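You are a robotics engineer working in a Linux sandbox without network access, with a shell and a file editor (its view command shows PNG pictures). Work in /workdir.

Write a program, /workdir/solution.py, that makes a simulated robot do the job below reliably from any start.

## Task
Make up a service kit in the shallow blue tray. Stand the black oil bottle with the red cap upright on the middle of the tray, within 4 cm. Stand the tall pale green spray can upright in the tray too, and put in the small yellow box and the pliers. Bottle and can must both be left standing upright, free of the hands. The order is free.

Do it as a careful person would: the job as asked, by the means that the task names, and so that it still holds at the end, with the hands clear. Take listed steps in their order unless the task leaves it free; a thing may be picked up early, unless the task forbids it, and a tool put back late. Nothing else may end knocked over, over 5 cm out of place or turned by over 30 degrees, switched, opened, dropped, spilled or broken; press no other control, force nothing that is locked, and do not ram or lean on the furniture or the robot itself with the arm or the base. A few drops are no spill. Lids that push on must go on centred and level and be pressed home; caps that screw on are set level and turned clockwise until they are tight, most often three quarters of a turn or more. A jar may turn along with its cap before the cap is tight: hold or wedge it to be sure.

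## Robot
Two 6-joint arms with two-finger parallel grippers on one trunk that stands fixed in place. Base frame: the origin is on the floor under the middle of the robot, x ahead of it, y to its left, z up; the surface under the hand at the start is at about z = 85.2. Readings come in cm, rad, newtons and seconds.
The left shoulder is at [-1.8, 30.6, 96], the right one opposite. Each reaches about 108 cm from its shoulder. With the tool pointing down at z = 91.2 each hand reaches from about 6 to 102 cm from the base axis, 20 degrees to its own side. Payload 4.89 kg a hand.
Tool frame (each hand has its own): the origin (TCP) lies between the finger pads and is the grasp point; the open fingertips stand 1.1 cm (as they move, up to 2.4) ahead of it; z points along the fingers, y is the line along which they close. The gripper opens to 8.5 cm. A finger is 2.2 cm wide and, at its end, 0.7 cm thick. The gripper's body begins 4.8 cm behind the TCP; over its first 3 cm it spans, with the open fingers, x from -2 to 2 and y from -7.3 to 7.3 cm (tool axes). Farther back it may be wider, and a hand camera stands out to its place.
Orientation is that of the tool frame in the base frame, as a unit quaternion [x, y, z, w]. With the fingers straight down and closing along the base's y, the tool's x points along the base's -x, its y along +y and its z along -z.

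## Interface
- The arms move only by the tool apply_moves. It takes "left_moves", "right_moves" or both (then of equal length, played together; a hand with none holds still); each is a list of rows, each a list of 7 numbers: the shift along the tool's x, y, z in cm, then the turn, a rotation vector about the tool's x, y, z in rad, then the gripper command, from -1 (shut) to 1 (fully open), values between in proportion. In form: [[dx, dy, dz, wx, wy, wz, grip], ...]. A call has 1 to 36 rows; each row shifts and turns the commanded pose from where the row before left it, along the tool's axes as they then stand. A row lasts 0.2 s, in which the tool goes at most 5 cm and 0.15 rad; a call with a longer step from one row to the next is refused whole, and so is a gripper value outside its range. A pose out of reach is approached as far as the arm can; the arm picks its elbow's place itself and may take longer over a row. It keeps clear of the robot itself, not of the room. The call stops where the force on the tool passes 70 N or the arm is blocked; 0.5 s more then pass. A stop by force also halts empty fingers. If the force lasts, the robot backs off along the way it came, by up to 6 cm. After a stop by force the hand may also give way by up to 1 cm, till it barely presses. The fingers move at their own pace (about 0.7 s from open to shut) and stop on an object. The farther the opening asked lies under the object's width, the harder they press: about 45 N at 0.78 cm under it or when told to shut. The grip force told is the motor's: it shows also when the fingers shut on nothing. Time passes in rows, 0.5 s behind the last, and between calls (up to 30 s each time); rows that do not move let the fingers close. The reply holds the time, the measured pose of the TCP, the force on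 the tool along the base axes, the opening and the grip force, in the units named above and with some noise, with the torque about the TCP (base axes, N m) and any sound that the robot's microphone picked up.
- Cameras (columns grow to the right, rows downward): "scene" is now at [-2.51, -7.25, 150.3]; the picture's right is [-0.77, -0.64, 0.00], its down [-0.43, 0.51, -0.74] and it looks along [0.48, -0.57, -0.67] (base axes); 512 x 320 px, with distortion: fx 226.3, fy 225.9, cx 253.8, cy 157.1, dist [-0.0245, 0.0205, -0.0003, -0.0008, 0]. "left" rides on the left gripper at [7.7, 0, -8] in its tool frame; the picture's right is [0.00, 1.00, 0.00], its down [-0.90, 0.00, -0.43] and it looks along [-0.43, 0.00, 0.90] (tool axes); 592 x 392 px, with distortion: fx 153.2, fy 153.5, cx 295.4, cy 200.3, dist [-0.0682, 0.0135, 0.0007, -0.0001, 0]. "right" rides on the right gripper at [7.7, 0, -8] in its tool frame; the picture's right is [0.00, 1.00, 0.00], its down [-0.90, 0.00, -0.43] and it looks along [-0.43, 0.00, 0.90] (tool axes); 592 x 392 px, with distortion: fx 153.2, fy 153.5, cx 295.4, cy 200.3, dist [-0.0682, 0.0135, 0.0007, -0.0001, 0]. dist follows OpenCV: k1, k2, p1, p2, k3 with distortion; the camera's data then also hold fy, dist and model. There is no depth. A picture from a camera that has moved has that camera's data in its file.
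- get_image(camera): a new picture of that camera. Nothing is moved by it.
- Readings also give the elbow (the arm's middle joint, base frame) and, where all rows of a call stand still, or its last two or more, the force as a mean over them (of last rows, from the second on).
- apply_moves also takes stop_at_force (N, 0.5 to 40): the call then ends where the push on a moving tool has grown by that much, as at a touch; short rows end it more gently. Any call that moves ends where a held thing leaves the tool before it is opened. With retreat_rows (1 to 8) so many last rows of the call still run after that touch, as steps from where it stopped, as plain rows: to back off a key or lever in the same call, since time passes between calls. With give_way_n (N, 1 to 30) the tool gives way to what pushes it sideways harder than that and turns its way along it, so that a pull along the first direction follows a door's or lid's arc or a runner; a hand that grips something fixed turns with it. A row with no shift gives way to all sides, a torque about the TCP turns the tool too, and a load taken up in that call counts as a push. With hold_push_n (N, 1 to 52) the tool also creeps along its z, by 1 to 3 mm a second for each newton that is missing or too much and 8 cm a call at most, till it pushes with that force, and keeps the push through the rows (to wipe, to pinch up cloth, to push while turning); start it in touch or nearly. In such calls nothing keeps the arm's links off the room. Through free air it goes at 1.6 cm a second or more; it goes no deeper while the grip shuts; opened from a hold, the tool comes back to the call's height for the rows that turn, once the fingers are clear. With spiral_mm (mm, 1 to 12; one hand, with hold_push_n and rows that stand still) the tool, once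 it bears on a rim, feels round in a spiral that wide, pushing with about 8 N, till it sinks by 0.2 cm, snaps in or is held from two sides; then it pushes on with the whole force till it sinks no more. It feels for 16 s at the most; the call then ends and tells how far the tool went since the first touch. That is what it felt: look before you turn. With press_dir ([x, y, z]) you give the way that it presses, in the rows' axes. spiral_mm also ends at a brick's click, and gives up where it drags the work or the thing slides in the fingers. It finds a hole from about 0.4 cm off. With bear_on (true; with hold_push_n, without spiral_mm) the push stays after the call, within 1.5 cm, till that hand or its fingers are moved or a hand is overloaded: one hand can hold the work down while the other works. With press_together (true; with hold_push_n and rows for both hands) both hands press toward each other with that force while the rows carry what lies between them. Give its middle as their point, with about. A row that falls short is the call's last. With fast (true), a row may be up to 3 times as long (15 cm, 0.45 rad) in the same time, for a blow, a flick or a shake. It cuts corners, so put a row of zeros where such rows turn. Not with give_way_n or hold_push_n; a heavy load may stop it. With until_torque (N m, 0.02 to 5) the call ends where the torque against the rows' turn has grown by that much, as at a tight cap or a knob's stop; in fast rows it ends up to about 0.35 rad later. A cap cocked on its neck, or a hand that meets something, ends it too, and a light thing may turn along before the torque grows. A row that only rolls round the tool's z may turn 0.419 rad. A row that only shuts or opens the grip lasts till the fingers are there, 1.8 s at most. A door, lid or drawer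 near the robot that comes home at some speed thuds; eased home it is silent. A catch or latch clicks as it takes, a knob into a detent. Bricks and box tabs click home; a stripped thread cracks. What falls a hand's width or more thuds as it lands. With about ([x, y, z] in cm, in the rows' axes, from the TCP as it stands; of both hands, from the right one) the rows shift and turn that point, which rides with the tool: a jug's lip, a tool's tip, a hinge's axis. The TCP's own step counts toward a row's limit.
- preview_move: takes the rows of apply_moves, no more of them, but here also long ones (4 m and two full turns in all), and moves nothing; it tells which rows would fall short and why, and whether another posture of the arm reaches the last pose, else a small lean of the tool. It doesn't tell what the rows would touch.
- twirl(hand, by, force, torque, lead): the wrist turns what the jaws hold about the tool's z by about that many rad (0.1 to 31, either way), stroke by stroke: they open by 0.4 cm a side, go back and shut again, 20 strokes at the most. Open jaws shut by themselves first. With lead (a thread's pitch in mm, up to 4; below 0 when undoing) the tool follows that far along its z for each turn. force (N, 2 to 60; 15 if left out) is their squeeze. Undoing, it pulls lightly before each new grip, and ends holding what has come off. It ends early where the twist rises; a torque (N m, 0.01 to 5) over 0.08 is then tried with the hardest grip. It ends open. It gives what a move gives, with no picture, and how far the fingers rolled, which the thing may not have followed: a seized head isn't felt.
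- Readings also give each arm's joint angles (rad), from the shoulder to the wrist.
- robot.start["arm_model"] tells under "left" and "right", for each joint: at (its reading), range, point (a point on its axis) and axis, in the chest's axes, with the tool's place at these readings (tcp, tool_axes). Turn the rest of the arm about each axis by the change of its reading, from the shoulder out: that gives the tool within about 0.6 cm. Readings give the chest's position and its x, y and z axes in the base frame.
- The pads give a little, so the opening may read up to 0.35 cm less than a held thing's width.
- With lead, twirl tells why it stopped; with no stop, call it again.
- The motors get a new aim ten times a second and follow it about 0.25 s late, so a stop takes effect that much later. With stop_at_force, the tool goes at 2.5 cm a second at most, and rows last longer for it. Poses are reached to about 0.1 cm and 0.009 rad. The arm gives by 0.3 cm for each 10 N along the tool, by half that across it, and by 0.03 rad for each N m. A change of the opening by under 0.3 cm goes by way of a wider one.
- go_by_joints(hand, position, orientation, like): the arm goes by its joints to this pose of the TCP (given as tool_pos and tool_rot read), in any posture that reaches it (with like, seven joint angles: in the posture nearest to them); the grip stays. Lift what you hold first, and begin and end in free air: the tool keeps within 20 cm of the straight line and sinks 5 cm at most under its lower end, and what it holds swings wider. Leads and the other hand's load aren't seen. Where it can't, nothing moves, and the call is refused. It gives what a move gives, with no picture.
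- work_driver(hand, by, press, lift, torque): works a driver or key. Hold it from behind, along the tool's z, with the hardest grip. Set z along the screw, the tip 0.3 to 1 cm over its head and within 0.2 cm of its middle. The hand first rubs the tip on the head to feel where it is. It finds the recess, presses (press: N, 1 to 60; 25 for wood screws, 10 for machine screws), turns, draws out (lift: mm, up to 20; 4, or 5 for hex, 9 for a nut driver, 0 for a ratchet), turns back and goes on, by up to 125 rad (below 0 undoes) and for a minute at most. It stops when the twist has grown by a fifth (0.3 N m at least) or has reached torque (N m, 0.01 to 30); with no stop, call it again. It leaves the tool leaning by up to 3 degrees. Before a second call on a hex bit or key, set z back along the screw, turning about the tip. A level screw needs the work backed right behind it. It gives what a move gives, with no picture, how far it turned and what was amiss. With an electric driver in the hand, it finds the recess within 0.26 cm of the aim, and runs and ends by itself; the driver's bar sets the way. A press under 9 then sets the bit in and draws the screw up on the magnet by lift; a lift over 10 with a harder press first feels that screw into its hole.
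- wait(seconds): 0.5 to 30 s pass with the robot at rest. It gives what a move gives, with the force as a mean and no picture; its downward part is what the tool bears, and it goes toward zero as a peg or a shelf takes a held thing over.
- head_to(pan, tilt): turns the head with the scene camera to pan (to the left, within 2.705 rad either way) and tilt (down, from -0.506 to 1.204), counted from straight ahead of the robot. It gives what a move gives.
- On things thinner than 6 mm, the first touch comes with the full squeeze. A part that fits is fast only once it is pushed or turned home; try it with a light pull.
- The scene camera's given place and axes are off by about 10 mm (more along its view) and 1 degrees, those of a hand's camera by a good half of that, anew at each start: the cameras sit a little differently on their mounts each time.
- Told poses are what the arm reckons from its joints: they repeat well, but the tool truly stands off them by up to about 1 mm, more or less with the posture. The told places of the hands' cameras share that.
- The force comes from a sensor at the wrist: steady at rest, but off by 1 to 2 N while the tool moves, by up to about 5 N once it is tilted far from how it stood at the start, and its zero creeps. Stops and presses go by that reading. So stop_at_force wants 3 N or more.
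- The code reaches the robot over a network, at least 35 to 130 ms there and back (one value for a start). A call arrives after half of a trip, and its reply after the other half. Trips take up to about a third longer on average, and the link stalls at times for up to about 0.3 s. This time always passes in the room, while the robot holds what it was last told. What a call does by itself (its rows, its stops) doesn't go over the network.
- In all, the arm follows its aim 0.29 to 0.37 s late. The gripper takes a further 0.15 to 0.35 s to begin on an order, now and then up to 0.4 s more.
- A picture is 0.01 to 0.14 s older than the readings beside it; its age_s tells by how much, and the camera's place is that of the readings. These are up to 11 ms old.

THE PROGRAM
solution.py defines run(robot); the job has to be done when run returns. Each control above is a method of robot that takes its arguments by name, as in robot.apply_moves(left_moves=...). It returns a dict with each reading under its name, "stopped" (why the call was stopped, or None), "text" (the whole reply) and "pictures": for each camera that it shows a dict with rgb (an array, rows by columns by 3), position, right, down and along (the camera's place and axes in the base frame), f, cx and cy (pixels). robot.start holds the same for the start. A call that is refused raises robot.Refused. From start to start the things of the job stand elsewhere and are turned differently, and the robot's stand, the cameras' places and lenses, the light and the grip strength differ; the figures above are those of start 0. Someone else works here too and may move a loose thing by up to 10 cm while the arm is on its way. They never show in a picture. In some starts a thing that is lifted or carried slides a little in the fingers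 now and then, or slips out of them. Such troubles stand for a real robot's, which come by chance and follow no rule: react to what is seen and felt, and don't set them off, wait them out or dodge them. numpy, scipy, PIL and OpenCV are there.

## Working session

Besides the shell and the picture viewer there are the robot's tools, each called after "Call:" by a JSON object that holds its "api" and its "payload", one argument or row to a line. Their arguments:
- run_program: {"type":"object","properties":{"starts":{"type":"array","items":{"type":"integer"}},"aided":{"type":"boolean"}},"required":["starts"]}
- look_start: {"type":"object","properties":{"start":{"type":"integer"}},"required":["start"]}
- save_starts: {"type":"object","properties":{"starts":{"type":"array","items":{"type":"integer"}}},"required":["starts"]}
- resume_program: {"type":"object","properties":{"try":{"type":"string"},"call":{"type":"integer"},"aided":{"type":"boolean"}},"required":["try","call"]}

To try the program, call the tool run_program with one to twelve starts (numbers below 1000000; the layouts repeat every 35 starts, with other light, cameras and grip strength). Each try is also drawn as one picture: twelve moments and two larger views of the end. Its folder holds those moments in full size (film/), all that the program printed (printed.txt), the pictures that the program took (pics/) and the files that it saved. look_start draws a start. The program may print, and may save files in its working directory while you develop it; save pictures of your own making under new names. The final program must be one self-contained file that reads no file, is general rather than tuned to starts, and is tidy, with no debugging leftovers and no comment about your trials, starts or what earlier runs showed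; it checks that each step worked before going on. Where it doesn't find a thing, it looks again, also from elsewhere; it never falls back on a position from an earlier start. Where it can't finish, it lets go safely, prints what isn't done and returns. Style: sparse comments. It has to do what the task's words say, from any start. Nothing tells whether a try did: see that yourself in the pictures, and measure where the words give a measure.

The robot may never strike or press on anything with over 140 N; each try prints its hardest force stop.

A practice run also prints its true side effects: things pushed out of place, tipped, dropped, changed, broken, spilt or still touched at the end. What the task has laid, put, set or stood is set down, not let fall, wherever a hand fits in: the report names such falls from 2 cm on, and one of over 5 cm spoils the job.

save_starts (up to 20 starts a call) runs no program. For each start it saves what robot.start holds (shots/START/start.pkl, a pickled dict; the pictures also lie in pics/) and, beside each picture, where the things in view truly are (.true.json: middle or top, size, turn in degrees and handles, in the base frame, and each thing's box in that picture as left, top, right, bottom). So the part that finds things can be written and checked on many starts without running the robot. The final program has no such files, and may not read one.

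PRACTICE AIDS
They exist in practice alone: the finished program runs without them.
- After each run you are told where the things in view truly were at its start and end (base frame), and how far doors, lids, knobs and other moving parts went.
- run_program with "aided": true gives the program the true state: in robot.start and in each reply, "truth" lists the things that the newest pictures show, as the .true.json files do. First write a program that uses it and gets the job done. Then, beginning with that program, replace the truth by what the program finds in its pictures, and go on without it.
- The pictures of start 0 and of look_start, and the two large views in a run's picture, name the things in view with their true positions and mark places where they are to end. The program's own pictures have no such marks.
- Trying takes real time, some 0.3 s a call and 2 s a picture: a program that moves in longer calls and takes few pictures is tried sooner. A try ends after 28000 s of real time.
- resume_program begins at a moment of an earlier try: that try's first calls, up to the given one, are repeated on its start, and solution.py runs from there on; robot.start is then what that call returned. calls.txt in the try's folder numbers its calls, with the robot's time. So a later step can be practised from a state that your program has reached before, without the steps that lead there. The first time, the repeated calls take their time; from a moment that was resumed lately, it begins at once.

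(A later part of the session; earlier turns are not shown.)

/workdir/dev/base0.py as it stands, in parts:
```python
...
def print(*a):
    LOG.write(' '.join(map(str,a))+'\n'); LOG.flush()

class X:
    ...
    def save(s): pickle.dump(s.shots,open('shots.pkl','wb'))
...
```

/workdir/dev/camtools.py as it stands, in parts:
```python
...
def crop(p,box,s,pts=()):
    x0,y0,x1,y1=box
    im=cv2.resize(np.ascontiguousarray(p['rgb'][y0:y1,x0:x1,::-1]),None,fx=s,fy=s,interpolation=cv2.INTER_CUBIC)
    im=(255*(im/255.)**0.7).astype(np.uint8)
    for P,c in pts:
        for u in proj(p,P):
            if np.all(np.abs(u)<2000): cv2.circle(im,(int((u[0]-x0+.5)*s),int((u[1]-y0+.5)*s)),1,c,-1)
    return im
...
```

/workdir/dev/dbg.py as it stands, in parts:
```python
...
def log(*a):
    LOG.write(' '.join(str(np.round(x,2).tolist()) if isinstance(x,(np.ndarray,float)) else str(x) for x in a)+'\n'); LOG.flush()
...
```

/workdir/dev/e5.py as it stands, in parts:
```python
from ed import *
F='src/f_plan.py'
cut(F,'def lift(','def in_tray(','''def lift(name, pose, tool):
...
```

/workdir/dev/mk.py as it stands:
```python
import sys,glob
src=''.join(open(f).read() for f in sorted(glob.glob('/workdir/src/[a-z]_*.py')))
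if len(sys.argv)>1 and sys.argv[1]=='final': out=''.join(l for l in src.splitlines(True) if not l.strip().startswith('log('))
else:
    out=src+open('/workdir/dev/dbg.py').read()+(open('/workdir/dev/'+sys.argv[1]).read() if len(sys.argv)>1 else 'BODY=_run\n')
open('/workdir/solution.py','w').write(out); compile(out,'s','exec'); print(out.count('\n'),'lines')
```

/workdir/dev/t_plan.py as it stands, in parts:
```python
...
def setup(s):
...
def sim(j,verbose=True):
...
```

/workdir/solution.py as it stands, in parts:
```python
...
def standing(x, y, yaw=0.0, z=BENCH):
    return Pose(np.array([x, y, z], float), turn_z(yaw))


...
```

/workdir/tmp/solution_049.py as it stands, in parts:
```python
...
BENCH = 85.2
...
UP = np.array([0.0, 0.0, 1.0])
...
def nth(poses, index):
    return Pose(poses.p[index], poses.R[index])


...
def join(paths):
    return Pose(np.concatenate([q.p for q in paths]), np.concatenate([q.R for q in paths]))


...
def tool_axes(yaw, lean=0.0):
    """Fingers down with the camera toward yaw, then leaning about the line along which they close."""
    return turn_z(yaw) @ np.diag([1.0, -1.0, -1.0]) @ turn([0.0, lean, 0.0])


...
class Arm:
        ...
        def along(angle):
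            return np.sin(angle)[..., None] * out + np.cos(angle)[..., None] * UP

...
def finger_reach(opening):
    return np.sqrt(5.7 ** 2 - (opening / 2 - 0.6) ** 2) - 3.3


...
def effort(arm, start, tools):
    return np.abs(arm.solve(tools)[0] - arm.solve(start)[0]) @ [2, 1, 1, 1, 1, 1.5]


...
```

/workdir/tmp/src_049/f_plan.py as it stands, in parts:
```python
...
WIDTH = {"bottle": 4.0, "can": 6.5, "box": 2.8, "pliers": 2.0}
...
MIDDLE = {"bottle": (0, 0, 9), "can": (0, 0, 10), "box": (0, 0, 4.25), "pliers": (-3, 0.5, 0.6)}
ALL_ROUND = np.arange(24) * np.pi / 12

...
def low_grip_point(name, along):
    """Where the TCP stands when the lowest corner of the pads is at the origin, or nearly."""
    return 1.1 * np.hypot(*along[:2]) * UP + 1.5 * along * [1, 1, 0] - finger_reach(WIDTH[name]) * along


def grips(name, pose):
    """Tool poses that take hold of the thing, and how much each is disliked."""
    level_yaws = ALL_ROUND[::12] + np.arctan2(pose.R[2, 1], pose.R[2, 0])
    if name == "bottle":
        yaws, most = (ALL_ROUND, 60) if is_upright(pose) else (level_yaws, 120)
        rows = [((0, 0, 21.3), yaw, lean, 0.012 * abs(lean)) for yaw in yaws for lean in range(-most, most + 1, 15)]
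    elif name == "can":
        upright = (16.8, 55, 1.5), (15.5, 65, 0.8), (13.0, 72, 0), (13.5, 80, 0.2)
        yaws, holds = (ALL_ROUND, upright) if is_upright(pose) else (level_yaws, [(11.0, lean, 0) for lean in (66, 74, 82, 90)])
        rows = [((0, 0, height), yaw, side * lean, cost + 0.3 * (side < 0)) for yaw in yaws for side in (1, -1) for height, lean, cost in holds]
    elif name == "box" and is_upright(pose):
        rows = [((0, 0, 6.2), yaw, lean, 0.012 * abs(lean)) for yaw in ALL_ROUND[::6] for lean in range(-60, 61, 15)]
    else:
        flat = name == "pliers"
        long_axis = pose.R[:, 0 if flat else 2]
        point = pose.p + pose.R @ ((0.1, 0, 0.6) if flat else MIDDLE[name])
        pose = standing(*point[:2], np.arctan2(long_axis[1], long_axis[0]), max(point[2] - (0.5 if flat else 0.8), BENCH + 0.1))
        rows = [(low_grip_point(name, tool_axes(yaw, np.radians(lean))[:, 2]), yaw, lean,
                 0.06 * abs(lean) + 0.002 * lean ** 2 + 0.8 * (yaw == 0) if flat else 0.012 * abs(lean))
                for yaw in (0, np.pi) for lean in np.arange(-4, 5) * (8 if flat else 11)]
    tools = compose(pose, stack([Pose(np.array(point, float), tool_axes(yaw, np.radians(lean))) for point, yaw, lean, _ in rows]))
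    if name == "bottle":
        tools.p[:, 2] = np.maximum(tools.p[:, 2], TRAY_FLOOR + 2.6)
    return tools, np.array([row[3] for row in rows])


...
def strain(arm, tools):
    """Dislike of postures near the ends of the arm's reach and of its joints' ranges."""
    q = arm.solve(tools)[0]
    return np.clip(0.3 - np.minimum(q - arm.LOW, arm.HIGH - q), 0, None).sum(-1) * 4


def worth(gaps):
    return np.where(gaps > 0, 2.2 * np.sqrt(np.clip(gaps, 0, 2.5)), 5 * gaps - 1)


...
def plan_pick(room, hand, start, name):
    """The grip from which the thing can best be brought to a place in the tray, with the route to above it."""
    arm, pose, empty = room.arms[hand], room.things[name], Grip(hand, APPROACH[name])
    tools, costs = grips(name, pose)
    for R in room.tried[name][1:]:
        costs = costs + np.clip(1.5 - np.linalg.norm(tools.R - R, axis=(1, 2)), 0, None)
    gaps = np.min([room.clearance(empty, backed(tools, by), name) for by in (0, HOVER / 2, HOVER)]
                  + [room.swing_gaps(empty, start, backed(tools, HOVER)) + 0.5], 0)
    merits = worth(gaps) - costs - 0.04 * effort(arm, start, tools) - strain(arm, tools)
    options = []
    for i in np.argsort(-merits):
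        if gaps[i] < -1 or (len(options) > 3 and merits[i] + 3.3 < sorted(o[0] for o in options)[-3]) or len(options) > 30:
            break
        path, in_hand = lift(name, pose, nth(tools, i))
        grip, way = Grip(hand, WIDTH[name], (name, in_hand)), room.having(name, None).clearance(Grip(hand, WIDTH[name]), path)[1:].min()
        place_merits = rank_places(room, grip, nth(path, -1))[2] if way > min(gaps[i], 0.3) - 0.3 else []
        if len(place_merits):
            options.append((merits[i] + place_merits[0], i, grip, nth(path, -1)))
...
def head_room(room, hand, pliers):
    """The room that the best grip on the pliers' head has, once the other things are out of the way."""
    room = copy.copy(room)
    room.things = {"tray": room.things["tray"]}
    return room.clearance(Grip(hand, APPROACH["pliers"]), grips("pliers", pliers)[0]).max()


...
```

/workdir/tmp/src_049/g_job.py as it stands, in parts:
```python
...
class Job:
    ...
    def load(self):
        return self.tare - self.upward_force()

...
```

```bash
cd /workdir && python - <<'E'
p='src/f_plan.py'; s=open(p).read()
def rep(a,b):
    global s
    assert s.count(a)==1,a; s=s.replace(a,b)
rep('''    """Where the TCP stands when the lowest corner of the pads is at the origin, or nearly."""
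    return 1.1 * np.hypot(*along[:2]) * UP + 1.5 * along * [1, 1, 0] - finger_reach(WIDTH[name]) * along
''','''    """Where the TCP stands when the pads end over the origin, with their lowest corner level with it."""
    return 1.1 * np.hypot(*along[:2]) * UP - finger_reach(WIDTH[name]) * along


def is_plumb(tools):
    return tools.R[..., 2, 2] < -0.999
''')
rep('''((0.1, 0, 0.6) if flat else MIDDLE[name])''','''(PLIERS_NECK if flat else MIDDLE[name])''')
rep('''max(point[2] - (0.5 if flat else 0.8), BENCH + 0.1))''','''point[2] - 0.62 if flat else max(point[2] - 0.8, BENCH + 0.1))''')
rep('''                 0.06 * abs(lean) + 0.002 * lean ** 2 + 0.8 * (yaw == 0) if flat else 0.012 * abs(lean))''','''                 0.08 * abs(lean) + 0.8 * (yaw == 0) + (lean * np.cos(yaw) > 0) if flat else 0.012 * abs(lean))''')
rep('''ALL_ROUND = np''','''PLIERS_NECK = (-0.7, 0, 0.6)
ALL_ROUND = np''')
rep('''    merits = worth(gaps) - costs - 0.04 * effort(arm, start, tools) - strain(arm, tools)
    options''','''    if name == "pliers":  # in a leaning hand they swing, so that counts as a tight fit
        gaps = np.where(is_plumb(tools), gaps, np.minimum(gaps, -0.4))
    merits = worth(gaps) - costs - 0.04 * effort(arm, start, tools) - strain(arm, tools)
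    options''')
rep('''    """The room that the best grip on the pliers' head has, once the other things are out of the way."""
    room = copy.copy(room)
''','''    """The room that a plumb grip on the pliers' head has, once the other things are out of the way."""
    room, tools = copy.copy(room), grips("pliers", pliers)[0]
''')
rep('''grips("pliers", pliers)[0]).max()''','''nth(tools, is_plumb(tools))).max()''')
open(p,'w').write(s)
E
python dev/mk.py >/dev/null; cat > dev/e19.py <<'E'
from t_plan import *
for s in map(int,sys.argv[1:]):
    j=setup(s); hr=S.head_room(j.room,j.hand,j.room.things['pliers']); w,t=sim(j); print(s,'hr%.1f'%hr,'w%.1f'%w,' | '.join(' '.join(x.split()[:4]) if x.startswith(('pli','NO')) else x[:3] for x in t.split(' | ')),flush=True)
E
cd dev; python - <<'E'
import numpy as np
from t_find import S
for yaw in (0,np.pi): print(yaw,(S.tool_axes(yaw,.3)[:,2]).round(2))
E
(OMP_NUM_THREADS=1 python e19.py $(seq 0 17) > ../tmp/e19a.txt 2>&1 &  OMP_NUM_THREADS=1 python e19.py $(seq 18 34) > ../tmp/e19b.txt 2>&1; wait); cat ../tmp/e19a.txt ../tmp/e19b.txt; cp ../tmp/solution_049.py ../tmp/keep.py
```

```text
Traceback (most recent call last):
  File "/workdir/dev/e19.py", line 1, in <module>
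    from t_plan import *
  File "/workdir/dev/t_plan.py", line 1, in <module>
    from t_find import *
  File "/workdir/dev/t_find.py", line 1, in <module>
    from lib import *
  File "/workdir/dev/lib.py", line 10, in <module>
    from mont import mont
  File "/workdir/tmp/mont.py", line 6, in <module>
    im=Image.open(f"{d}/pics/{n:03d}_right.png").convert("RGB").crop((146,40,446,340))
       ~~~~~~~~~~^^^^^^^^^^^^^^^^^^^^^^^^^^^^^^^
FileNotFoundError: [Errno 2] No such file or directory: '0/pics/001_right.png'
Traceback (most recent call last):
  File "/workdir/dev/e19.py", line 1, in <module>
    from t_plan import *
  File "/workdir/dev/t_plan.py", line 1, in <module>
    from t_find import *
  File "/workdir/dev/t_find.py", line 1, in <module>
    from lib import *
  File "/workdir/dev/lib.py", line 10, in <module>
    from mont import mont
  File "/workdir/tmp/mont.py", line 6, in <module>
    im=Image.open(f"{d}/pics/{n:03d}_right.png").convert("RGB").crop((146,40,446,340))
       ~~~~~~~~~~^^^^^^^^^^^^^^^^^^^^^^^^^^^^^^^
FileNotFoundError: [Errno 2] No such file or directory: '18/pics/019_right.png'Traceback (most recent call last):
  File "<stdin>", line 2, in <module>
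  File "/workdir/dev/t_find.py", line 1, in <module>
    from lib import *
  File "/workdir/dev/lib.py", line 10, in <module>
    from mont import mont
  File "/workdir/tmp/mont.py", line 3, in <module>
    d=sys.argv[1]; ns=[int(x) for x in sys.argv[2:]]
      ~~~~~~~~^^^
IndexError: list index out of range
```

```bash
cd /workdir && mv tmp/mont.py tmp/mont1.py && grep -ho "mont([^)]*)" dev/*.py | sort | uniq -c | sort -rn | head -4; cat > tmp/mont.py <<'E'
import numpy as np
from PIL import Image
def mont(ims,out='/workdir/tmp/a.png',cols=4,*a,**k):
    ims=[Image.open(i).convert('RGB') if isinstance(i,str) else i if isinstance(i,Image.Image) else Image.fromarray(np.uint8(i)) for i in ims]
    w,h=max(i.width for i in ims),max(i.height for i in ims); o=Image.new('RGB',(w*cols,h*-(-len(ims)//cols)))
    for n,i in enumerate(ims): o.paste(i,(w*(n%cols),h*(n//cols)))
    o.save(out)
E
rm -f tmp/keep.py; cd dev; python - <<'E'
import numpy as np
from t_find import S
for yaw in (0,np.pi): print(yaw,(S.tool_axes(yaw,.3)[:,2]).round(2))
E
(OMP_NUM_THREADS=1 python e19.py $(seq 0 17) > ../tmp/e19a.txt 2>&1 &  OMP_NUM_THREADS=1 python e19.py $(seq 18 34) > ../tmp/e19b.txt 2>&1; wait); cat ../tmp/e19a.txt ../tmp/e19b.txt
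```

```text
      1 mont(ims,'/workdir/v/m.png',8,1,lab)
      1 mont(ims,'/workdir/v/m.png',7,1,lab)
      1 mont(ims,'/workdir/v/m.png',4,.9,SET8)
      1 mont(ims,'/workdir/v/m.png',4,.8,lab)
0 [ 0.3   0.   -0.96]
3.141592653589793 [-0.3   0.   -0.96]
0 hr3.2 w0.9 box | can | pli z2 g1.0 l0 | bot
1 hr3.2 w0.9 pli z2 g1.0 l0 | box | can | bot
2 hr3.5 w0.6 pli z2 g1.1 l0 | box | can | bot
3 hr3.1 w1.0 pli z2 g1.0 l0 | box | can | bot
4 hr3.9 w1.0 pli z2 g1.0 l0 | box | can | bot
5 hr3.9 w0.5 pli z2 g0.6 l0 | box | can | bot
6 hr2.1 w0.6 box | bot | pli z2 g0.6 l0 | can
7 hr1.7 w1.0 box | can | pli z2 g1.7 l0 | bot
8 hr3.1 w0.9 box | can | pli z2 g1.0 l0 | bot
9 hr3.9 w0.9 pli z2 g0.9 l0 | box | can | bot
10 hr3.3 w0.9 box | can | pli z2 g0.9 l0 | bot
11 hr2.5 w1.0 pli z2 g1.0 l0 | box | can | bot
12 hr2.1 w0.9 box | can | pli z2 g0.9 l0 | bot
13 hr3.2 w0.3 pli z2 g0.6 l0 | box | can | bot
14 hr3.9 w1.0 box | can | pli z2 g1.2 l0 | bot
15 hr3.9 w0.1 can | pli z2 g0.7 l0 | bot | box
16 hr3.9 w0.6 box | can | pli z2 g1.0 l0 | bot
17 hr2.5 w0.1 can | pli z2 g1.0 l0 | box | bot
18 hr0.2 w0.2 box | can | pli z2 g0.2 l0 | bot
19 hr3.9 w1.0 pli z2 g1.0 l0 | box | can | bot
20 hr2.1 w1.1 box | can | pli z2 g1.8 l0 | bot
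21 hr1.4 w0.9 box | pli z2 g0.9 l0 | can | bot
22 hr3.1 w1.0 pli z2 g1.0 l0 | box | can | bot
23 hr3.2 w1.0 pli z2 g1.0 l0 | box | can | bot
24 hr3.9 w0.3 pli z2 g0.3 l0 | box | can | bot
25 hr3.1 w0.6 box | can | pli z2 g1.0 l0 | bot
26 hr3.1 w0.7 box | can | pli z2 g0.7 l0 | bot
27 hr3.1 w0.9 pli z2 g1.0 l0 | box | can | bot
28 hr3.9 w0.9 box | pli z2 g0.9 l0 | can | bot
29 hr3.9 w1.1 pli z2 g1.9 l0 | box | can | bot
30 hr3.9 w0.6 box | can | pli z2 g0.6 l0 | bot
31 hr3.1 w0.9 box | can | pli z2 g0.9 l0 | bot
32 hr0.0 w0.0 box | can | pli z2 g0.0 l0 | bot
33 hr3.9 w1.0 box | pli z2 g1.0 l0 | can | bot
34 hr1.1 w0.6 can | pli z2 g0.8 l0 | bot | box
```

```bash
cd /workdir && sed -i 's/(lean \* np.cos(yaw) > 0)/(lean * np.cos(yaw) < 0)/' src/f_plan.py && python dev/mk.py final && diff tmp/solution_049.py solution.py; cp solution.py tmp/solution_058.py; cp -r src tmp/src_058
```

```text
1771 lines
1019a1020
> PLIERS_NECK = (-0.7, 0, 0.6)
1031,1032c1032,1037
<     """Where the TCP stands when the lowest corner of the pads is at the origin, or nearly."""
<     return 1.1 * np.hypot(*along[:2]) * UP + 1.5 * along * [1, 1, 0] - finger_reach(WIDTH[name]) * along
---
>     """Where the TCP stands when the pads end over the origin, with their lowest corner level with it."""
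>     return 1.1 * np.hypot(*along[:2]) * UP - finger_reach(WIDTH[name]) * along
> 
> 
> def is_plumb(tools):
>     return tools.R[..., 2, 2] < -0.999
1050,1051c1055,1056
<         point = pose.p + pose.R @ ((0.1, 0, 0.6) if flat else MIDDLE[name])
<         pose = standing(*point[:2], np.arctan2(long_axis[1], long_axis[0]), max(point[2] - (0.5 if flat else 0.8), BENCH + 0.1))
---
>         point = pose.p + pose.R @ (PLIERS_NECK if flat else MIDDLE[name])
>         pose = standing(*point[:2], np.arctan2(long_axis[1], long_axis[0]), point[2] - 0.62 if flat else max(point[2] - 0.8, BENCH + 0.1))
1053c1058
<                  0.06 * abs(lean) + 0.002 * lean ** 2 + 0.8 * (yaw == 0) if flat else 0.012 * abs(lean))
---
>                  0.08 * abs(lean) + 0.8 * (yaw == 0) + (lean * np.cos(yaw) < 0) if flat else 0.012 * abs(lean))
1210a1216,1217
>     if name == "pliers":  # in a leaning hand they swing, so that counts as a tight fit
>         gaps = np.where(is_plumb(tools), gaps, np.minimum(gaps, -0.4))
1250,1251c1257,1258
<     """The room that the best grip on the pliers' head has, once the other things are out of the way."""
<     room = copy.copy(room)
---
>     """The room that a plumb grip on the pliers' head has, once the other things are out of the way."""
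>     room, tools = copy.copy(room), grips("pliers", pliers)[0]
1253c1260
<     return room.clearance(Grip(hand, APPROACH["pliers"]), grips("pliers", pliers)[0]).max()
---
>     return room.clearance(Grip(hand, APPROACH["pliers"]), nth(tools, is_plumb(tools))).max()
```

Call:
{"api": "run_program", "payload": {
  "starts": [222,223,224,225,226,227,228,229,230,231]
}}

```text
start 222: the program ran to its end; ended at 266 s after 165 calls; force stops 0; side effects: none; picture: runs/058_start222/film.png
truly, at the start (base frame, cm): motor oil bottle middle [50.0, -26.0, 96.3], turned 90.0 degrees; blue tray top [34.0, -48.3, 85.6], turned 92.0 degrees; parts cleaner can middle [54.4, -64.7, 95.7], turned 118.0 degrees; yellow spark plug box middle [39.7, -23.8, 89.4], turned 103.0 degrees; blue parts tray middle [34.0, -48.3, 87.1], turned 92.0 degrees; blue pliers middle [73.8, -57.4, 85.7], turned 5.0 degrees; spray button middle [54.4, -64.7, 107.6], slid to -0.0 (shut 0.0, open 0.3); lid middle [50.0, -26.0, 106.7], turned 90.0 degrees; sliding vice jaw middle [63.0, -19.3, 96.0], slid to 0.8 (shut 0.0, open 8.0); oily rag middle [59.1, -46.2, 89.5], turned 130.0 degrees; vice handle middle [61.6, -10.0, 86.3], turned to 576.0 degrees (shut 0.0, open 5760.0); pliers handle middle [75.2, -55.5, 85.7], turned to -0.0 degrees (shut 0.0, open 32.0)
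truly, at the end (base frame, cm): motor oil bottle middle [34.0, -48.2, 96.7], turned -10.0 degrees; blue tray top [34.0, -48.3, 85.6], turned 92.0 degrees; parts cleaner can middle [29.2, -60.7, 96.1], turned 113.0 degrees; yellow spark plug box middle [37.1, -61.6, 89.8], turned 63.0 degrees; blue parts tray middle [34.0, -48.3, 87.1], turned 92.0 degrees; blue pliers middle [32.6, -37.0, 86.1], turned -124.0 degrees; lid middle [34.0, -48.2, 107.1], turned -10.0 degrees; spray button middle [29.2, -60.7, 108.0], slid to -0.0 (shut 0.0, open 0.3); oily rag middle [59.1, -46.2, 89.5], turned 130.0 degrees
truly, parts that move: spray button slides from 0 (shut) to 3 (open) mm: -0 at the start, -0 to -0 on the way, -0 at the end; sliding vice jaw slides from 0 (shut) to 80 (open) mm: 8 at the start, 8 to 8 on the way, 8 at the end; vice handle turns from 0 (shut) to 5760 (open) degrees: 576 at the start, 576 to 576 on the way, 576 at the end; pliers handle turns from 0 (shut) to 32 (open) degrees: -0 at the start, -0 to -0 on the way, -0 at the end
The kit is complete.

start 223: the program ran to its end; ended at 254 s after 160 calls; force stops 0; side effects: none; picture: runs/058_start223/film.png
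truly, at the start (base frame, cm): motor oil bottle middle [42.1, -26.7, 96.3], turned 176.0 degrees; blue tray top [34.0, -53.3, 85.6], turned 92.0 degrees; parts cleaner can middle [73.7, -67.3, 95.7], turned -173.0 degrees; yellow spark plug box middle [31.1, -29.5, 89.4], turned 149.0 degrees; blue parts tray middle [34.0, -53.3, 87.1], turned 92.0 degrees; blue pliers middle [73.0, -55.0, 85.7], turned -180.0 degrees; lid middle [42.1, -26.7, 106.7], turned 176.0 degrees; oily rag middle [59.1, -51.2, 89.5], turned 130.0 degrees; sliding vice jaw middle [63.0, -24.3, 96.0], slid to 0.8 (shut 0.0, open 8.0); vice handle middle [61.6, -15.0, 86.3], turned to 576.0 degrees (shut 0.0, open 5760.0); spray button middle [73.7, -67.3, 107.6], slid to -0.0 (shut 0.0, open 0.3); pliers handle middle [71.4, -56.7, 85.7], turned to -0.0 degrees (shut 0.0, open 32.0)
truly, at the end (base frame, cm): motor oil bottle middle [33.9, -53.4, 96.7], turned -13.0 degrees; blue tray top [34.0, -53.3, 85.6], turned 92.0 degrees; parts cleaner can middle [39.5, -65.0, 96.1], turned 174.0 degrees; yellow spark plug box middle [35.9, -38.4, 89.8], turned 168.0 degrees; blue parts tray middle [34.0, -53.3, 87.1], turned 92.0 degrees; blue pliers middle [32.5, -42.1, 86.1], turned -124.0 degrees; spray button middle [39.5, -65.0, 108.0], slid to -0.0 (shut 0.0, open 0.3); lid middle [33.9, -53.4, 107.1], turned -13.0 degrees; oily rag middle [59.1, -51.2, 89.5], turned 130.0 degrees
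truly, parts that move: sliding vice jaw slides from 0 (shut) to 80 (open) mm: 8 at the start, 8 to 8 on the way, 8 at the end; vice handle turns from 0 (shut) to 5760 (open) degrees: 576 at the start, 576 to 576 on the way, 576 at the end; spray button slides from 0 (shut) to 3 (open) mm: -0 at the start, -0 to -0 on the way, -0 at the end; pliers handle turns from 0 (shut) to 32 (open) degrees: -0 at the start, -0 to -0 on the way, -0 at the end
The kit is complete.

start 224: the program ran to its end; ended at 305 s after 182 calls; force stops 0; side effects: none; picture: runs/058_start224/film.png
truly, at the start (base frame, cm): motor oil bottle middle [50.0, -36.0, 96.3], turned 90.0 degrees; blue tray top [34.0, -58.3, 85.6], turned 92.0 degrees; parts cleaner can middle [60.3, -73.2, 95.7], turned -69.0 degrees; yellow spark plug box middle [25.3, -29.4, 89.4], turned 41.0 degrees; blue parts tray middle [34.0, -58.3, 87.1], turned 92.0 degrees; blue pliers middle [74.4, -63.5, 85.7], turned 5.0 degrees; lid middle [50.0, -36.0, 106.7], turned 90.0 degrees; spray button middle [60.3, -73.2, 107.6], slid to -0.0 (shut 0.0, open 0.3); oily rag middle [59.1, -56.2, 89.5], turned 130.0 degrees; sliding vice jaw middle [63.0, -29.3, 96.0], slid to 0.8 (shut 0.0, open 8.0); pliers handle middle [75.8, -61.6, 85.7], turned to -0.0 degrees (shut 0.0, open 32.0); vice handle middle [61.6, -20.0, 86.3], turned to 576.0 degrees (shut 0.0, open 5760.0)
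truly, at the end (base frame, cm): motor oil bottle middle [34.3, -58.0, 96.7], turned 138.0 degrees; blue tray top [34.0, -58.3, 85.6], turned 92.0 degrees; parts cleaner can middle [39.4, -70.2, 96.1], turned -118.0 degrees; yellow spark plug box middle [38.9, -46.0, 89.8], turned 17.0 degrees; blue parts tray middle [34.0, -58.3, 87.1], turned 92.0 degrees; blue pliers middle [29.8, -46.0, 86.1], turned -95.0 degrees; spray button middle [39.4, -70.2, 108.0], slid to -0.0 (shut 0.0, open 0.3); lid middle [34.3, -58.0, 107.1], turned 138.0 degrees
truly, parts that move: spray button slides from 0 (shut) to 3 (open) mm: -0 at the start, -0 to -0 on the way, -0 at the end; sliding vice jaw slides from 0 (shut) to 80 (open) mm: 8 at the start, 8 to 8 on the way, 8 at the end; pliers handle turns from 0 (shut) to 32 (open) degrees: -0 at the start, -0 to 19 on the way, -0 at the end; vice handle turns from 0 (shut) to 5760 (open) degrees: 576 at the start, 576 to 576 on the way, 576 at the end
Trying again: the pliers moved.
The kit is complete.

start 225: the program ran to its end; ended at 362 s after 203 calls; force stops 0; side effects: none; picture: runs/058_start225/film.png
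truly, at the start (base frame, cm): motor oil bottle middle [61.4, 13.6, 96.3], turned -80.0 degrees; blue tray top [89.8, -2.5, 85.6], turned 178.0 degrees; parts cleaner can middle [107.9, 38.3, 95.7], turned 116.0 degrees; yellow spark plug box middle [65.6, -1.4, 89.4], turned 105.0 degrees; blue parts tray middle [89.8, -2.5, 87.1], turned 178.0 degrees; blue pliers middle [90.0, 38.0, 85.7], turned -90.0 degrees; sliding vice jaw middle [59.3, 28.0, 96.0], slid to 0.8 (shut 0.0, open 8.0); lid middle [61.4, 13.6, 106.7], turned -80.0 degrees; vice handle middle [50.0, 26.6, 86.3], turned to 576.0 degrees (shut 0.0, open 5760.0); torn carton flap middle [65.0, 54.7, 90.9], turned 180.0 degrees
truly, at the end (base frame, cm): motor oil bottle middle [89.8, -2.6, 96.7], turned 1.0 degrees; parts cleaner can middle [77.8, -7.2, 96.1], turned 130.0 degrees; yellow spark plug box middle [75.2, 5.1, 89.8], turned 118.0 degrees; blue parts tray middle [89.8, -2.5, 87.1], turned 178.0 degrees; blue pliers middle [82.1, 2.4, 86.1], turned 82.0 degrees; spray button middle [77.8, -7.2, 108.0], slid to -0.0 (shut 0.0, open 0.3); lid middle [89.8, -2.6, 107.1], turned 1.0 degrees
truly, parts that move: sliding vice jaw slides from 0 (shut) to 80 (open) mm: 8 at the start, 8 to 8 on the way, 8 at the end; vice handle turns from 0 (shut) to 5760 (open) degrees: 576 at the start, 576 to 576 on the way, 576 at the end; spray button slides from 0 (shut) to 3 (open) mm: -0 at the start, -0 to -0 on the way, -0 at the end; pliers handle turns from 0 (shut) to 32 (open) degrees: -0 at the start, -0 to 1.5 on the way, -0 at the end; kick-start lever turns from 0 (shut) to 95 (open) degrees: -0 at the start, -0 to -0 on the way, -0 at the end
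Trying again: the pliers moved.
The kit is complete.

start 226: the program ran to its end; ended at 306 s after 187 calls; force stops 0; side effects: none; picture: runs/058_start226/film.png
truly, at the start (base frame, cm): motor oil bottle middle [46.9, -27.3, 96.3], turned 65.0 degrees; blue tray top [31.2, -62.3, 85.6], turned -98.0 degrees; parts cleaner can middle [54.0, -66.6, 95.7], turned 52.0 degrees; yellow spark plug box middle [35.6, -32.0, 89.4], turned 51.0 degrees; blue parts tray middle [31.2, -62.3, 87.1], turned -98.0 degrees; blue pliers middle [73.8, -65.9, 85.7], turned 173.0 degrees; lid middle [46.9, -27.3, 106.7], turned 65.0 degrees; sliding vice jaw middle [63.0, -24.3, 96.0], slid to 0.8 (shut 0.0, open 8.0); vice handle middle [61.6, -15.0, 86.3], turned to 576.0 degrees (shut 0.0, open 5760.0); oily rag middle [59.1, -51.2, 89.5], turned 130.0 degrees
truly, at the end (base frame, cm): motor oil bottle middle [31.2, -62.4, 96.7], turned -36.0 degrees; blue tray top [31.2, -62.3, 85.6], turned -98.0 degrees; parts cleaner can middle [24.4, -75.1, 96.1], turned 28.0 degrees; yellow spark plug box middle [34.7, -74.8, 89.8], turned -39.0 degrees; blue parts tray middle [31.2, -62.3, 87.1], turned -98.0 degrees; blue pliers middle [32.0, -50.6, 86.1], turned -150.0 degrees; spray button middle [24.4, -75.1, 108.0], slid to -0.0 (shut 0.0, open 0.3); lid middle [31.2, -62.4, 107.1], turned -36.0 degrees
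truly, parts that move: sliding vice jaw slides from 0 (shut) to 80 (open) mm: 8 at the start, 8 to 8 on the way, 8 at the end; vice handle turns from 0 (shut) to 5760 (open) degrees: 576 at the start, 576 to 576 on the way, 576 at the end; spray button slides from 0 (shut) to 3 (open) mm: -0 at the start, -0 to -0 on the way, -0 at the end; pliers handle turns from 0 (shut) to 32 (open) degrees: -0 at the start, -0 to 2.1 on the way, -0 at the end
Trying again: the pliers moved.
The kit is complete.

start 227: the program ran to its end; ended at 289 s after 168 calls; force stops 0; side effects: none; picture: runs/058_start227/film.png
truly, at the start (base frame, cm): motor oil bottle middle [50.2, -26.5, 96.3], turned -54.0 degrees; blue tray top [31.4, -55.2, 85.6], turned -90.0 degrees; parts cleaner can middle [61.4, -68.3, 95.7], turned -48.0 degrees; yellow spark plug box middle [36.9, -23.2, 89.4], turned -2.0 degrees; blue parts tray middle [31.4, -55.2, 87.1], turned -90.0 degrees; blue pliers middle [73.0, -55.0, 85.7], turned -180.0 degrees; lid middle [50.2, -26.5, 106.7], turned -54.0 degrees; sliding vice jaw middle [63.0, -24.3, 96.0], slid to 0.8 (shut 0.0, open 8.0); vice handle middle [61.6, -15.0, 86.3], turned to 576.0 degrees (shut 0.0, open 5760.0); oily rag middle [59.1, -51.2, 89.5], turned 130.0 degrees
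truly, at the end (base frame, cm): motor oil bottle middle [31.4, -55.0, 96.7], turned -150.0 degrees; blue tray top [31.4, -55.2, 85.6], turned -90.0 degrees; parts cleaner can middle [31.3, -68.8, 96.1], turned -50.0 degrees; yellow spark plug box middle [38.6, -67.1, 89.8], turned -61.0 degrees; blue parts tray middle [31.4, -55.2, 87.1], turned -90.0 degrees; blue pliers middle [32.7, -45.3, 86.1], turned 68.0 degrees; spray button middle [31.3, -68.8, 108.0], slid to -0.0 (shut 0.0, open 0.3); lid middle [31.4, -55.0, 107.1], turned -150.0 degrees; oily rag middle [59.1, -51.2, 89.5], turned 130.0 degrees
truly, parts that move: sliding vice jaw slides from 0 (shut) to 80 (open) mm: 8 at the start, 8 to 8 on the way, 8 at the end; vice handle turns from 0 (shut) to 5760 (open) degrees: 576 at the start, 576 to 576 on the way, 576 at the end; spray button slides from 0 (shut) to 3 (open) mm: -0 at the start, -0 to -0 on the way, -0 at the end; pliers handle turns from 0 (shut) to 32 (open) degrees: -0 at the start, -0 to -0 on the way, -0 at the end
The kit is complete.

start 228: the program ran to its end; ended at 266 s after 158 calls; force stops 0; side effects: none; picture: runs/058_start228/film.png
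truly, at the start (base frame, cm): motor oil bottle middle [42.6, -21.3, 96.3], turned 177.0 degrees; blue tray top [34.0, -48.3, 85.6], turned 92.0 degrees; parts cleaner can middle [53.6, -69.3, 95.7], turned -4.0 degrees; yellow spark plug box middle [33.5, -18.7, 89.4], turned -95.0 degrees; blue parts tray middle [34.0, -48.3, 87.1], turned 92.0 degrees; blue pliers middle [66.6, -63.0, 85.7], turned 179.0 degrees; lid middle [42.6, -21.3, 106.7], turned 177.0 degrees; sliding vice jaw middle [63.0, -19.3, 96.0], slid to 0.8 (shut 0.0, open 8.0); spray button middle [53.6, -69.3, 107.6], slid to -0.0 (shut 0.0, open 0.3); vice handle middle [61.6, -10.0, 86.3], turned to 576.0 degrees (shut 0.0, open 5760.0); oily rag middle [59.1, -46.2, 89.5], turned 130.0 degrees
truly, at the end (base frame, cm): motor oil bottle middle [34.0, -48.4, 96.7], turned 122.0 degrees; blue tray top [34.0, -48.2, 85.6], turned 92.0 degrees; parts cleaner can middle [39.4, -60.4, 96.1], turned -8.0 degrees; yellow spark plug box middle [28.5, -34.9, 89.8], turned 168.0 degrees; blue parts tray middle [34.0, -48.2, 87.1], turned 92.0 degrees; blue pliers middle [38.8, -37.9, 86.1], turned 175.0 degrees; spray button middle [39.4, -60.4, 108.0], slid to -0.0 (shut 0.0, open 0.3); lid middle [34.0, -48.4, 107.1], turned 122.0 degrees; oily rag middle [59.1, -46.2, 89.5], turned 130.0 degrees
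truly, parts that move: sliding vice jaw slides from 0 (shut) to 80 (open) mm: 8 at the start, 8 to 8 on the way, 8 at the end; spray button slides from 0 (shut) to 3 (open) mm: -0 at the start, -0 to -0 on the way, -0 at the end; vice handle turns from 0 (shut) to 5760 (open) degrees: 576 at the start, 576 to 576 on the way, 576 at the end; pliers handle turns from 0 (shut) to 32 (open) degrees: -0 at the start, -0 to -0 on the way, -0 at the end
The kit is complete.

start 229: the program ran to its end; ended at 354 s after 188 calls; force stops 0; side effects: none; picture: runs/058_start229/film.png
truly, at the start (base frame, cm): motor oil bottle middle [48.6, -33.3, 96.3], turned -145.0 degrees; blue tray top [32.7, -62.6, 85.6], turned -92.0 degrees; parts cleaner can middle [66.6, -76.3, 95.7], turned 18.0 degrees; yellow spark plug box middle [31.0, -28.6, 89.4], turned -94.0 degrees; blue parts tray middle [32.7, -62.6, 87.1], turned -92.0 degrees; blue pliers middle [73.0, -60.0, 85.7], turned -180.0 degrees; lid middle [48.6, -33.3, 106.7], turned -145.0 degrees; oily rag middle [59.1, -56.2, 89.5], turned 130.0 degrees; sliding vice jaw middle [63.0, -29.3, 96.0], slid to 0.8 (shut 0.0, open 8.0); vice handle middle [61.6, -20.0, 86.3], turned to 576.0 degrees (shut 0.0, open 5760.0); pliers handle middle [71.4, -61.7, 85.7], turned to -0.0 degrees (shut 0.0, open 32.0)
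truly, at the end (base frame, cm): motor oil bottle middle [32.4, -62.6, 96.7], turned 120.0 degrees; blue tray top [32.7, -62.6, 85.6], turned -92.0 degrees; parts cleaner can middle [37.3, -74.9, 96.1], turned -8.0 degrees; yellow spark plug box middle [26.9, -74.8, 89.8], turned -151.0 degrees; blue parts tray middle [32.7, -62.6, 87.1], turned -92.0 degrees; blue pliers middle [31.8, -49.9, 86.1], turned -113.0 degrees; spray button middle [37.3, -74.9, 108.0], slid to -0.0 (shut 0.0, open 0.3); lid middle [32.4, -62.6, 107.1], turned 120.0 degrees; oily rag middle [58.4, -55.7, 89.5], turned 132.0 degrees
truly, parts that move: sliding vice jaw slides from 0 (shut) to 80 (open) mm: 8 at the start, 8 to 8 on the way, 8 at the end; vice handle turns from 0 (shut) to 5760 (open) degrees: 576 at the start, 576 to 576 on the way, 576 at the end; pliers handle turns from 0 (shut) to 32 (open) degrees: -0 at the start, -0 to -0 on the way, -0 at the end; spray button slides from 0 (shut) to 3 (open) mm: -0 at the start, -0 to -0 on the way, -0 at the end
Trying again: the pliers moved.
The kit is complete.

start 230: the program ran to its end; ended at 269 s after 165 calls; force stops 0; side effects: none; picture: runs/058_start230/film.png
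truly, at the start (base frame, cm): motor oil bottle middle [48.8, -26.7, 96.3], turned -167.0 degrees; blue tray top [34.0, -53.3, 85.6], turned 92.0 degrees; parts cleaner can middle [53.3, -66.9, 95.7], turned 98.0 degrees; yellow spark plug box middle [39.0, -23.2, 89.4], turned -111.0 degrees; blue parts tray middle [34.0, -53.3, 87.1], turned 92.0 degrees; blue pliers middle [69.2, -64.2, 85.7], turned -87.0 degrees; lid middle [48.8, -26.7, 106.7], turned -167.0 degrees; spray button middle [53.3, -66.9, 107.6], slid to -0.0 (shut 0.0, open 0.3); oily rag middle [59.1, -51.2, 89.5], turned 130.0 degrees; sliding vice jaw middle [63.0, -24.3, 96.0], slid to 0.8 (shut 0.0, open 8.0); vice handle middle [61.6, -15.0, 86.3], turned to 576.0 degrees (shut 0.0, open 5760.0)
truly, at the end (base frame, cm): motor oil bottle middle [34.0, -53.3, 96.7], turned -147.0 degrees; blue tray top [34.0, -53.2, 85.6], turned 92.0 degrees; parts cleaner can middle [29.2, -65.7, 96.1], turned 108.0 degrees; yellow spark plug box middle [37.1, -66.5, 89.8], turned 151.0 degrees; blue parts tray middle [34.0, -53.2, 87.1], turned 92.0 degrees; blue pliers middle [32.6, -41.9, 86.1], turned -125.0 degrees; lid middle [34.0, -53.3, 107.1], turned -147.0 degrees; spray button middle [29.2, -65.7, 108.0], slid to -0.0 (shut 0.0, open 0.3); oily rag middle [59.1, -51.2, 89.5], turned 130.0 degrees
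truly, parts that move: spray button slides from 0 (shut) to 3 (open) mm: -0 at the start, -0 to -0 on the way, -0 at the end; sliding vice jaw slides from 0 (shut) to 80 (open) mm: 8 at the start, 8 to 8 on the way, 8 at the end; vice handle turns from 0 (shut) to 5760 (open) degrees: 576 at the start, 576 to 576 on the way, 576 at the end; pliers handle turns from 0 (shut) to 32 (open) degrees: -0 at the start, -0 to -0 on the way, -0 at the end
The kit is complete.

start 231: the program ran to its end; ended at 260 s after 170 calls; force stops 0; side effects: none; picture: runs/058_start231/film.png
truly, at the start (base frame, cm): motor oil bottle middle [47.7, -25.7, 96.3], turned 6.0 degrees; blue tray top [34.0, -53.3, 85.6], turned 92.0 degrees; parts cleaner can middle [74.4, -52.8, 95.7], turned -151.0 degrees; yellow spark plug box middle [22.2, -28.4, 89.4], turned 162.0 degrees; blue parts tray middle [34.0, -53.3, 87.1], turned 92.0 degrees; blue pliers middle [70.7, -71.3, 85.7], turned -25.0 degrees; lid middle [47.7, -25.7, 106.7], turned 5.0 degrees; sliding vice jaw middle [63.0, -24.3, 96.0], slid to 0.8 (shut 0.0, open 8.0); vice handle middle [61.6, -15.0, 86.3], turned to 576.0 degrees (shut 0.0, open 5760.0)
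truly, at the end (base frame, cm): motor oil bottle middle [33.8, -53.5, 96.7], turned -88.0 degrees; blue tray top [34.0, -53.3, 85.6], turned 92.0 degrees; parts cleaner can middle [32.1, -66.8, 96.1], turned -172.0 degrees; yellow spark plug box middle [39.5, -66.5, 89.8], turned 152.0 degrees; blue parts tray middle [34.0, -53.3, 87.1], turned 92.0 degrees; blue pliers middle [32.7, -40.4, 86.1], turned -139.0 degrees; lid middle [33.8, -53.5, 107.1], turned -88.0 degrees; oily rag middle [59.1, -51.2, 89.5], turned 130.0 degrees; sliding vice jaw middle [63.0, -24.3, 96.0], slid to 0.8 (shut 0.0, open 8.0); spray button middle [32.1, -66.8, 108.0], slid to -0.0 (shut 0.0, open 0.3)
truly, parts that move: sliding vice jaw slides from 0 (shut) to 80 (open) mm: 8 at the start, 8 to 8 on the way, 8 at the end; vice handle turns from 0 (shut) to 5760 (open) degrees: 576 at the start, 576 to 576 on the way, 576 at the end; spray button slides from 0 (shut) to 3 (open) mm: -0 at the start, -0 to -0 on the way, -0 at the end; pliers handle turns from 0 (shut) to 32 (open) degrees: -0 at the start, -0 to -0 on the way, -0 at the end; kick-start lever turns from 0 (shut) to 95 (open) degrees: -0 at the start, -0 to -0 on the way, -0 at the end
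The kit is complete.
```

```bash
cd /workdir && cat > tmp/mont3.py <<'E'
import sys,glob,json,os,numpy as np
from PIL import Image, ImageDraw
M=np.array([[0,1,0],[-0.9026,0,-0.4305],[-0.4305,0,0.9026]]).T
ims=[]
for a in sys.argv[1:]:
    d,x,y=a.split(':'); fs=sorted(glob.glob(f"runs/{d}/pics/*_right.json")+glob.glob(f"runs/{d}/pics/*_left.json"))[2:]; P=[]
    for f in fs:
        j=json.load(open(f)); R=np.array([j["right"],j["down"],j["along"]]).T@M.T; P.append(np.array(j["position"])-R@[7.7,0,-8])
    P=np.array(P); k=np.flatnonzero((np.hypot(P[:,0]-float(x),P[:,1]-float(y))<6)&(P[:,2]<96.5))[0]
    for i in range(k,k+4):
        im=Image.open(fs[i][:-4]+'png').convert("RGB").crop((171,70,421,290))
        ImageDraw.Draw(im).text((3,3),f"{d[-3:]} {os.path.basename(fs[i])[:3]} z{P[i,2]:.1f}",fill=(255,255,0)); ims.append(im)
out=Image.new("RGB",(1000,220*(len(ims)//4)))
for i,im in enumerate(ims): out.paste(im,(250*(i%4),220*(i//4)))
out.save("tmp/a.png")
E
python tmp/mont3.py 058_start224:75:-63 058_start225:88:38 058_start226:72:-66 058_start229:74:-62
python - <<'E'
from PIL import Image
o=Image.new('RGB',(1500,376))
for i,s in enumerate(range(222,232)):
    im=Image.open(f'/workdir/runs/058_start{s}/film.png').convert('RGB'); o.paste(im.crop((640,600,1280,1000)).resize((300,188)),(300*(i%5),188*(i//5)))
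o.save('/workdir/tmp/b.png')
E
```

```text
(no output)
```

View /workdir/tmp/a.png

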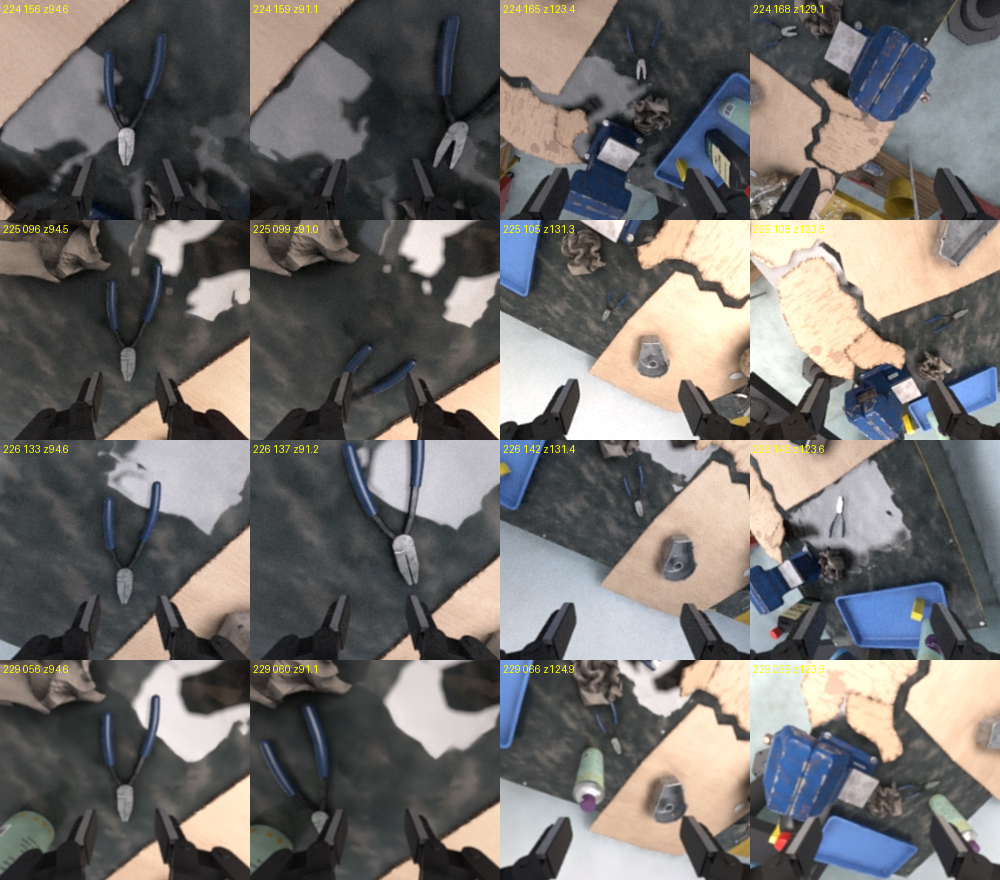

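View /workdir/tmp/b.png

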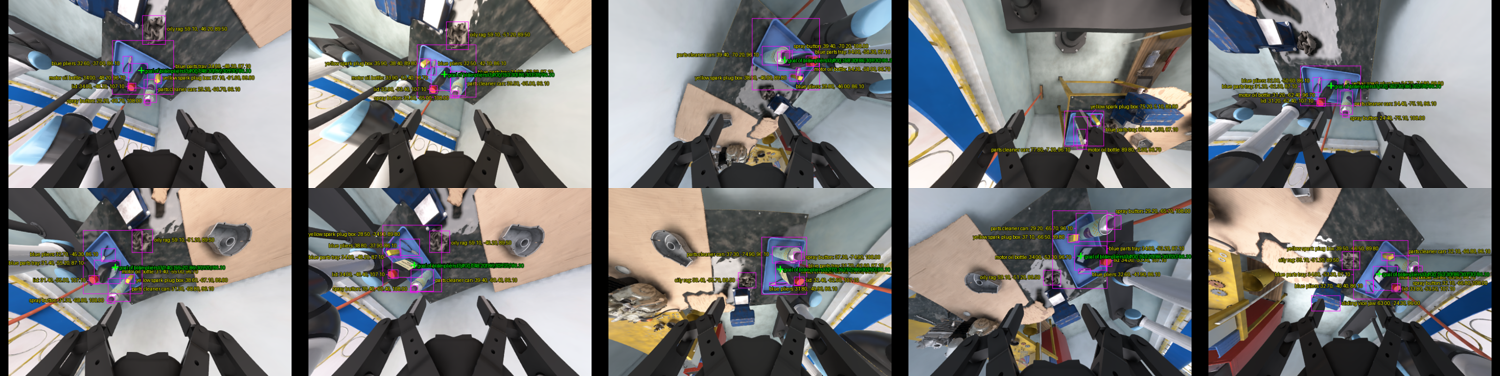

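```bash
cd /workdir && python - <<'E'
p='src/f_plan.py'; s=open(p).read()
a='''        pose = standing(*point[:2], np.arctan2(long_axis[1], long_axis[0]), point[2] - 0.62 if flat else max(point[2] - 0.8, BENCH + 0.1))
'''
b='''        depth = point[2] - 0.62 if flat else max(point[2] - 0.8, BENCH + 0.1)
        pose = standing(*point[:2], np.arctan2(long_axis[1], long_axis[0]), depth)
'''
assert s.count(a)==1; open(p,'w').write(s.replace(a,b))
E
python dev/mk.py final && diff tmp/solution_058.py solution.py; cp solution.py tmp/solution_059.py; cp -r src tmp/src_059; awk '{ if (length($0)>m) m=length($0) } END {print m}' solution.py; grep -c "log(\|open(\|pickle" solution.py; grep -n "log(\|open(" solution.py | cut -c1-140
```

```text
1772 lines
1056c1056,1057
<         pose = standing(*point[:2], np.arctan2(long_axis[1], long_axis[0]), point[2] - 0.62 if flat else max(point[2] - 0.8, BENCH + 0.1))
---
>         depth = point[2] - 0.62 if flat else max(point[2] - 0.8, BENCH + 0.1)
>         pose = standing(*point[:2], np.arctan2(long_axis[1], long_axis[0]), depth)
144
9
283:    pale_yellow = (g - b > 0.25) & (np.abs(r - g + 0.02) < 0.04) & (g > np.log(190))
285:        "blue": (b - r > 0.27) & (g - r > 0.25 * (b - r)) & (g - r < 0.62 * (b - r)) & (b - r < 1.0) & (b > np.log(80)),
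286:        "red": (r - g > 0.3) & (np.abs(g - b) < 0.3 * (r - g)) & (r > np.log(np.where(r - g > 0.65, 50, 90))),
287:        "yellow": (g - b > 0.4) & (np.abs(r - g) < 0.22 * (g - b)) & (g > np.log(55)) | pale_yellow,
288:        "green": (g - r > 0.04) & (g - b > 0.05) & (g - r < 0.35) & (g > np.log(85)),
289:        "purple": (r - g > 0.13) & (b - g > 0.15) & (np.abs(r - b) < 0.3) & (b > np.log(45)),
307:        return np.log(self.smoothed() * np.median(self.camera.gains, 0) + 10)
374:    return np.log(cv2.GaussianBlur(view.rgb.astype(np.float32).mean(2), (0, 0), 0.6) + 12)
634:        total -= (seen_body * np.clip(body.max(-1) - np.log(70), 0, 0.4)).sum(1)
```

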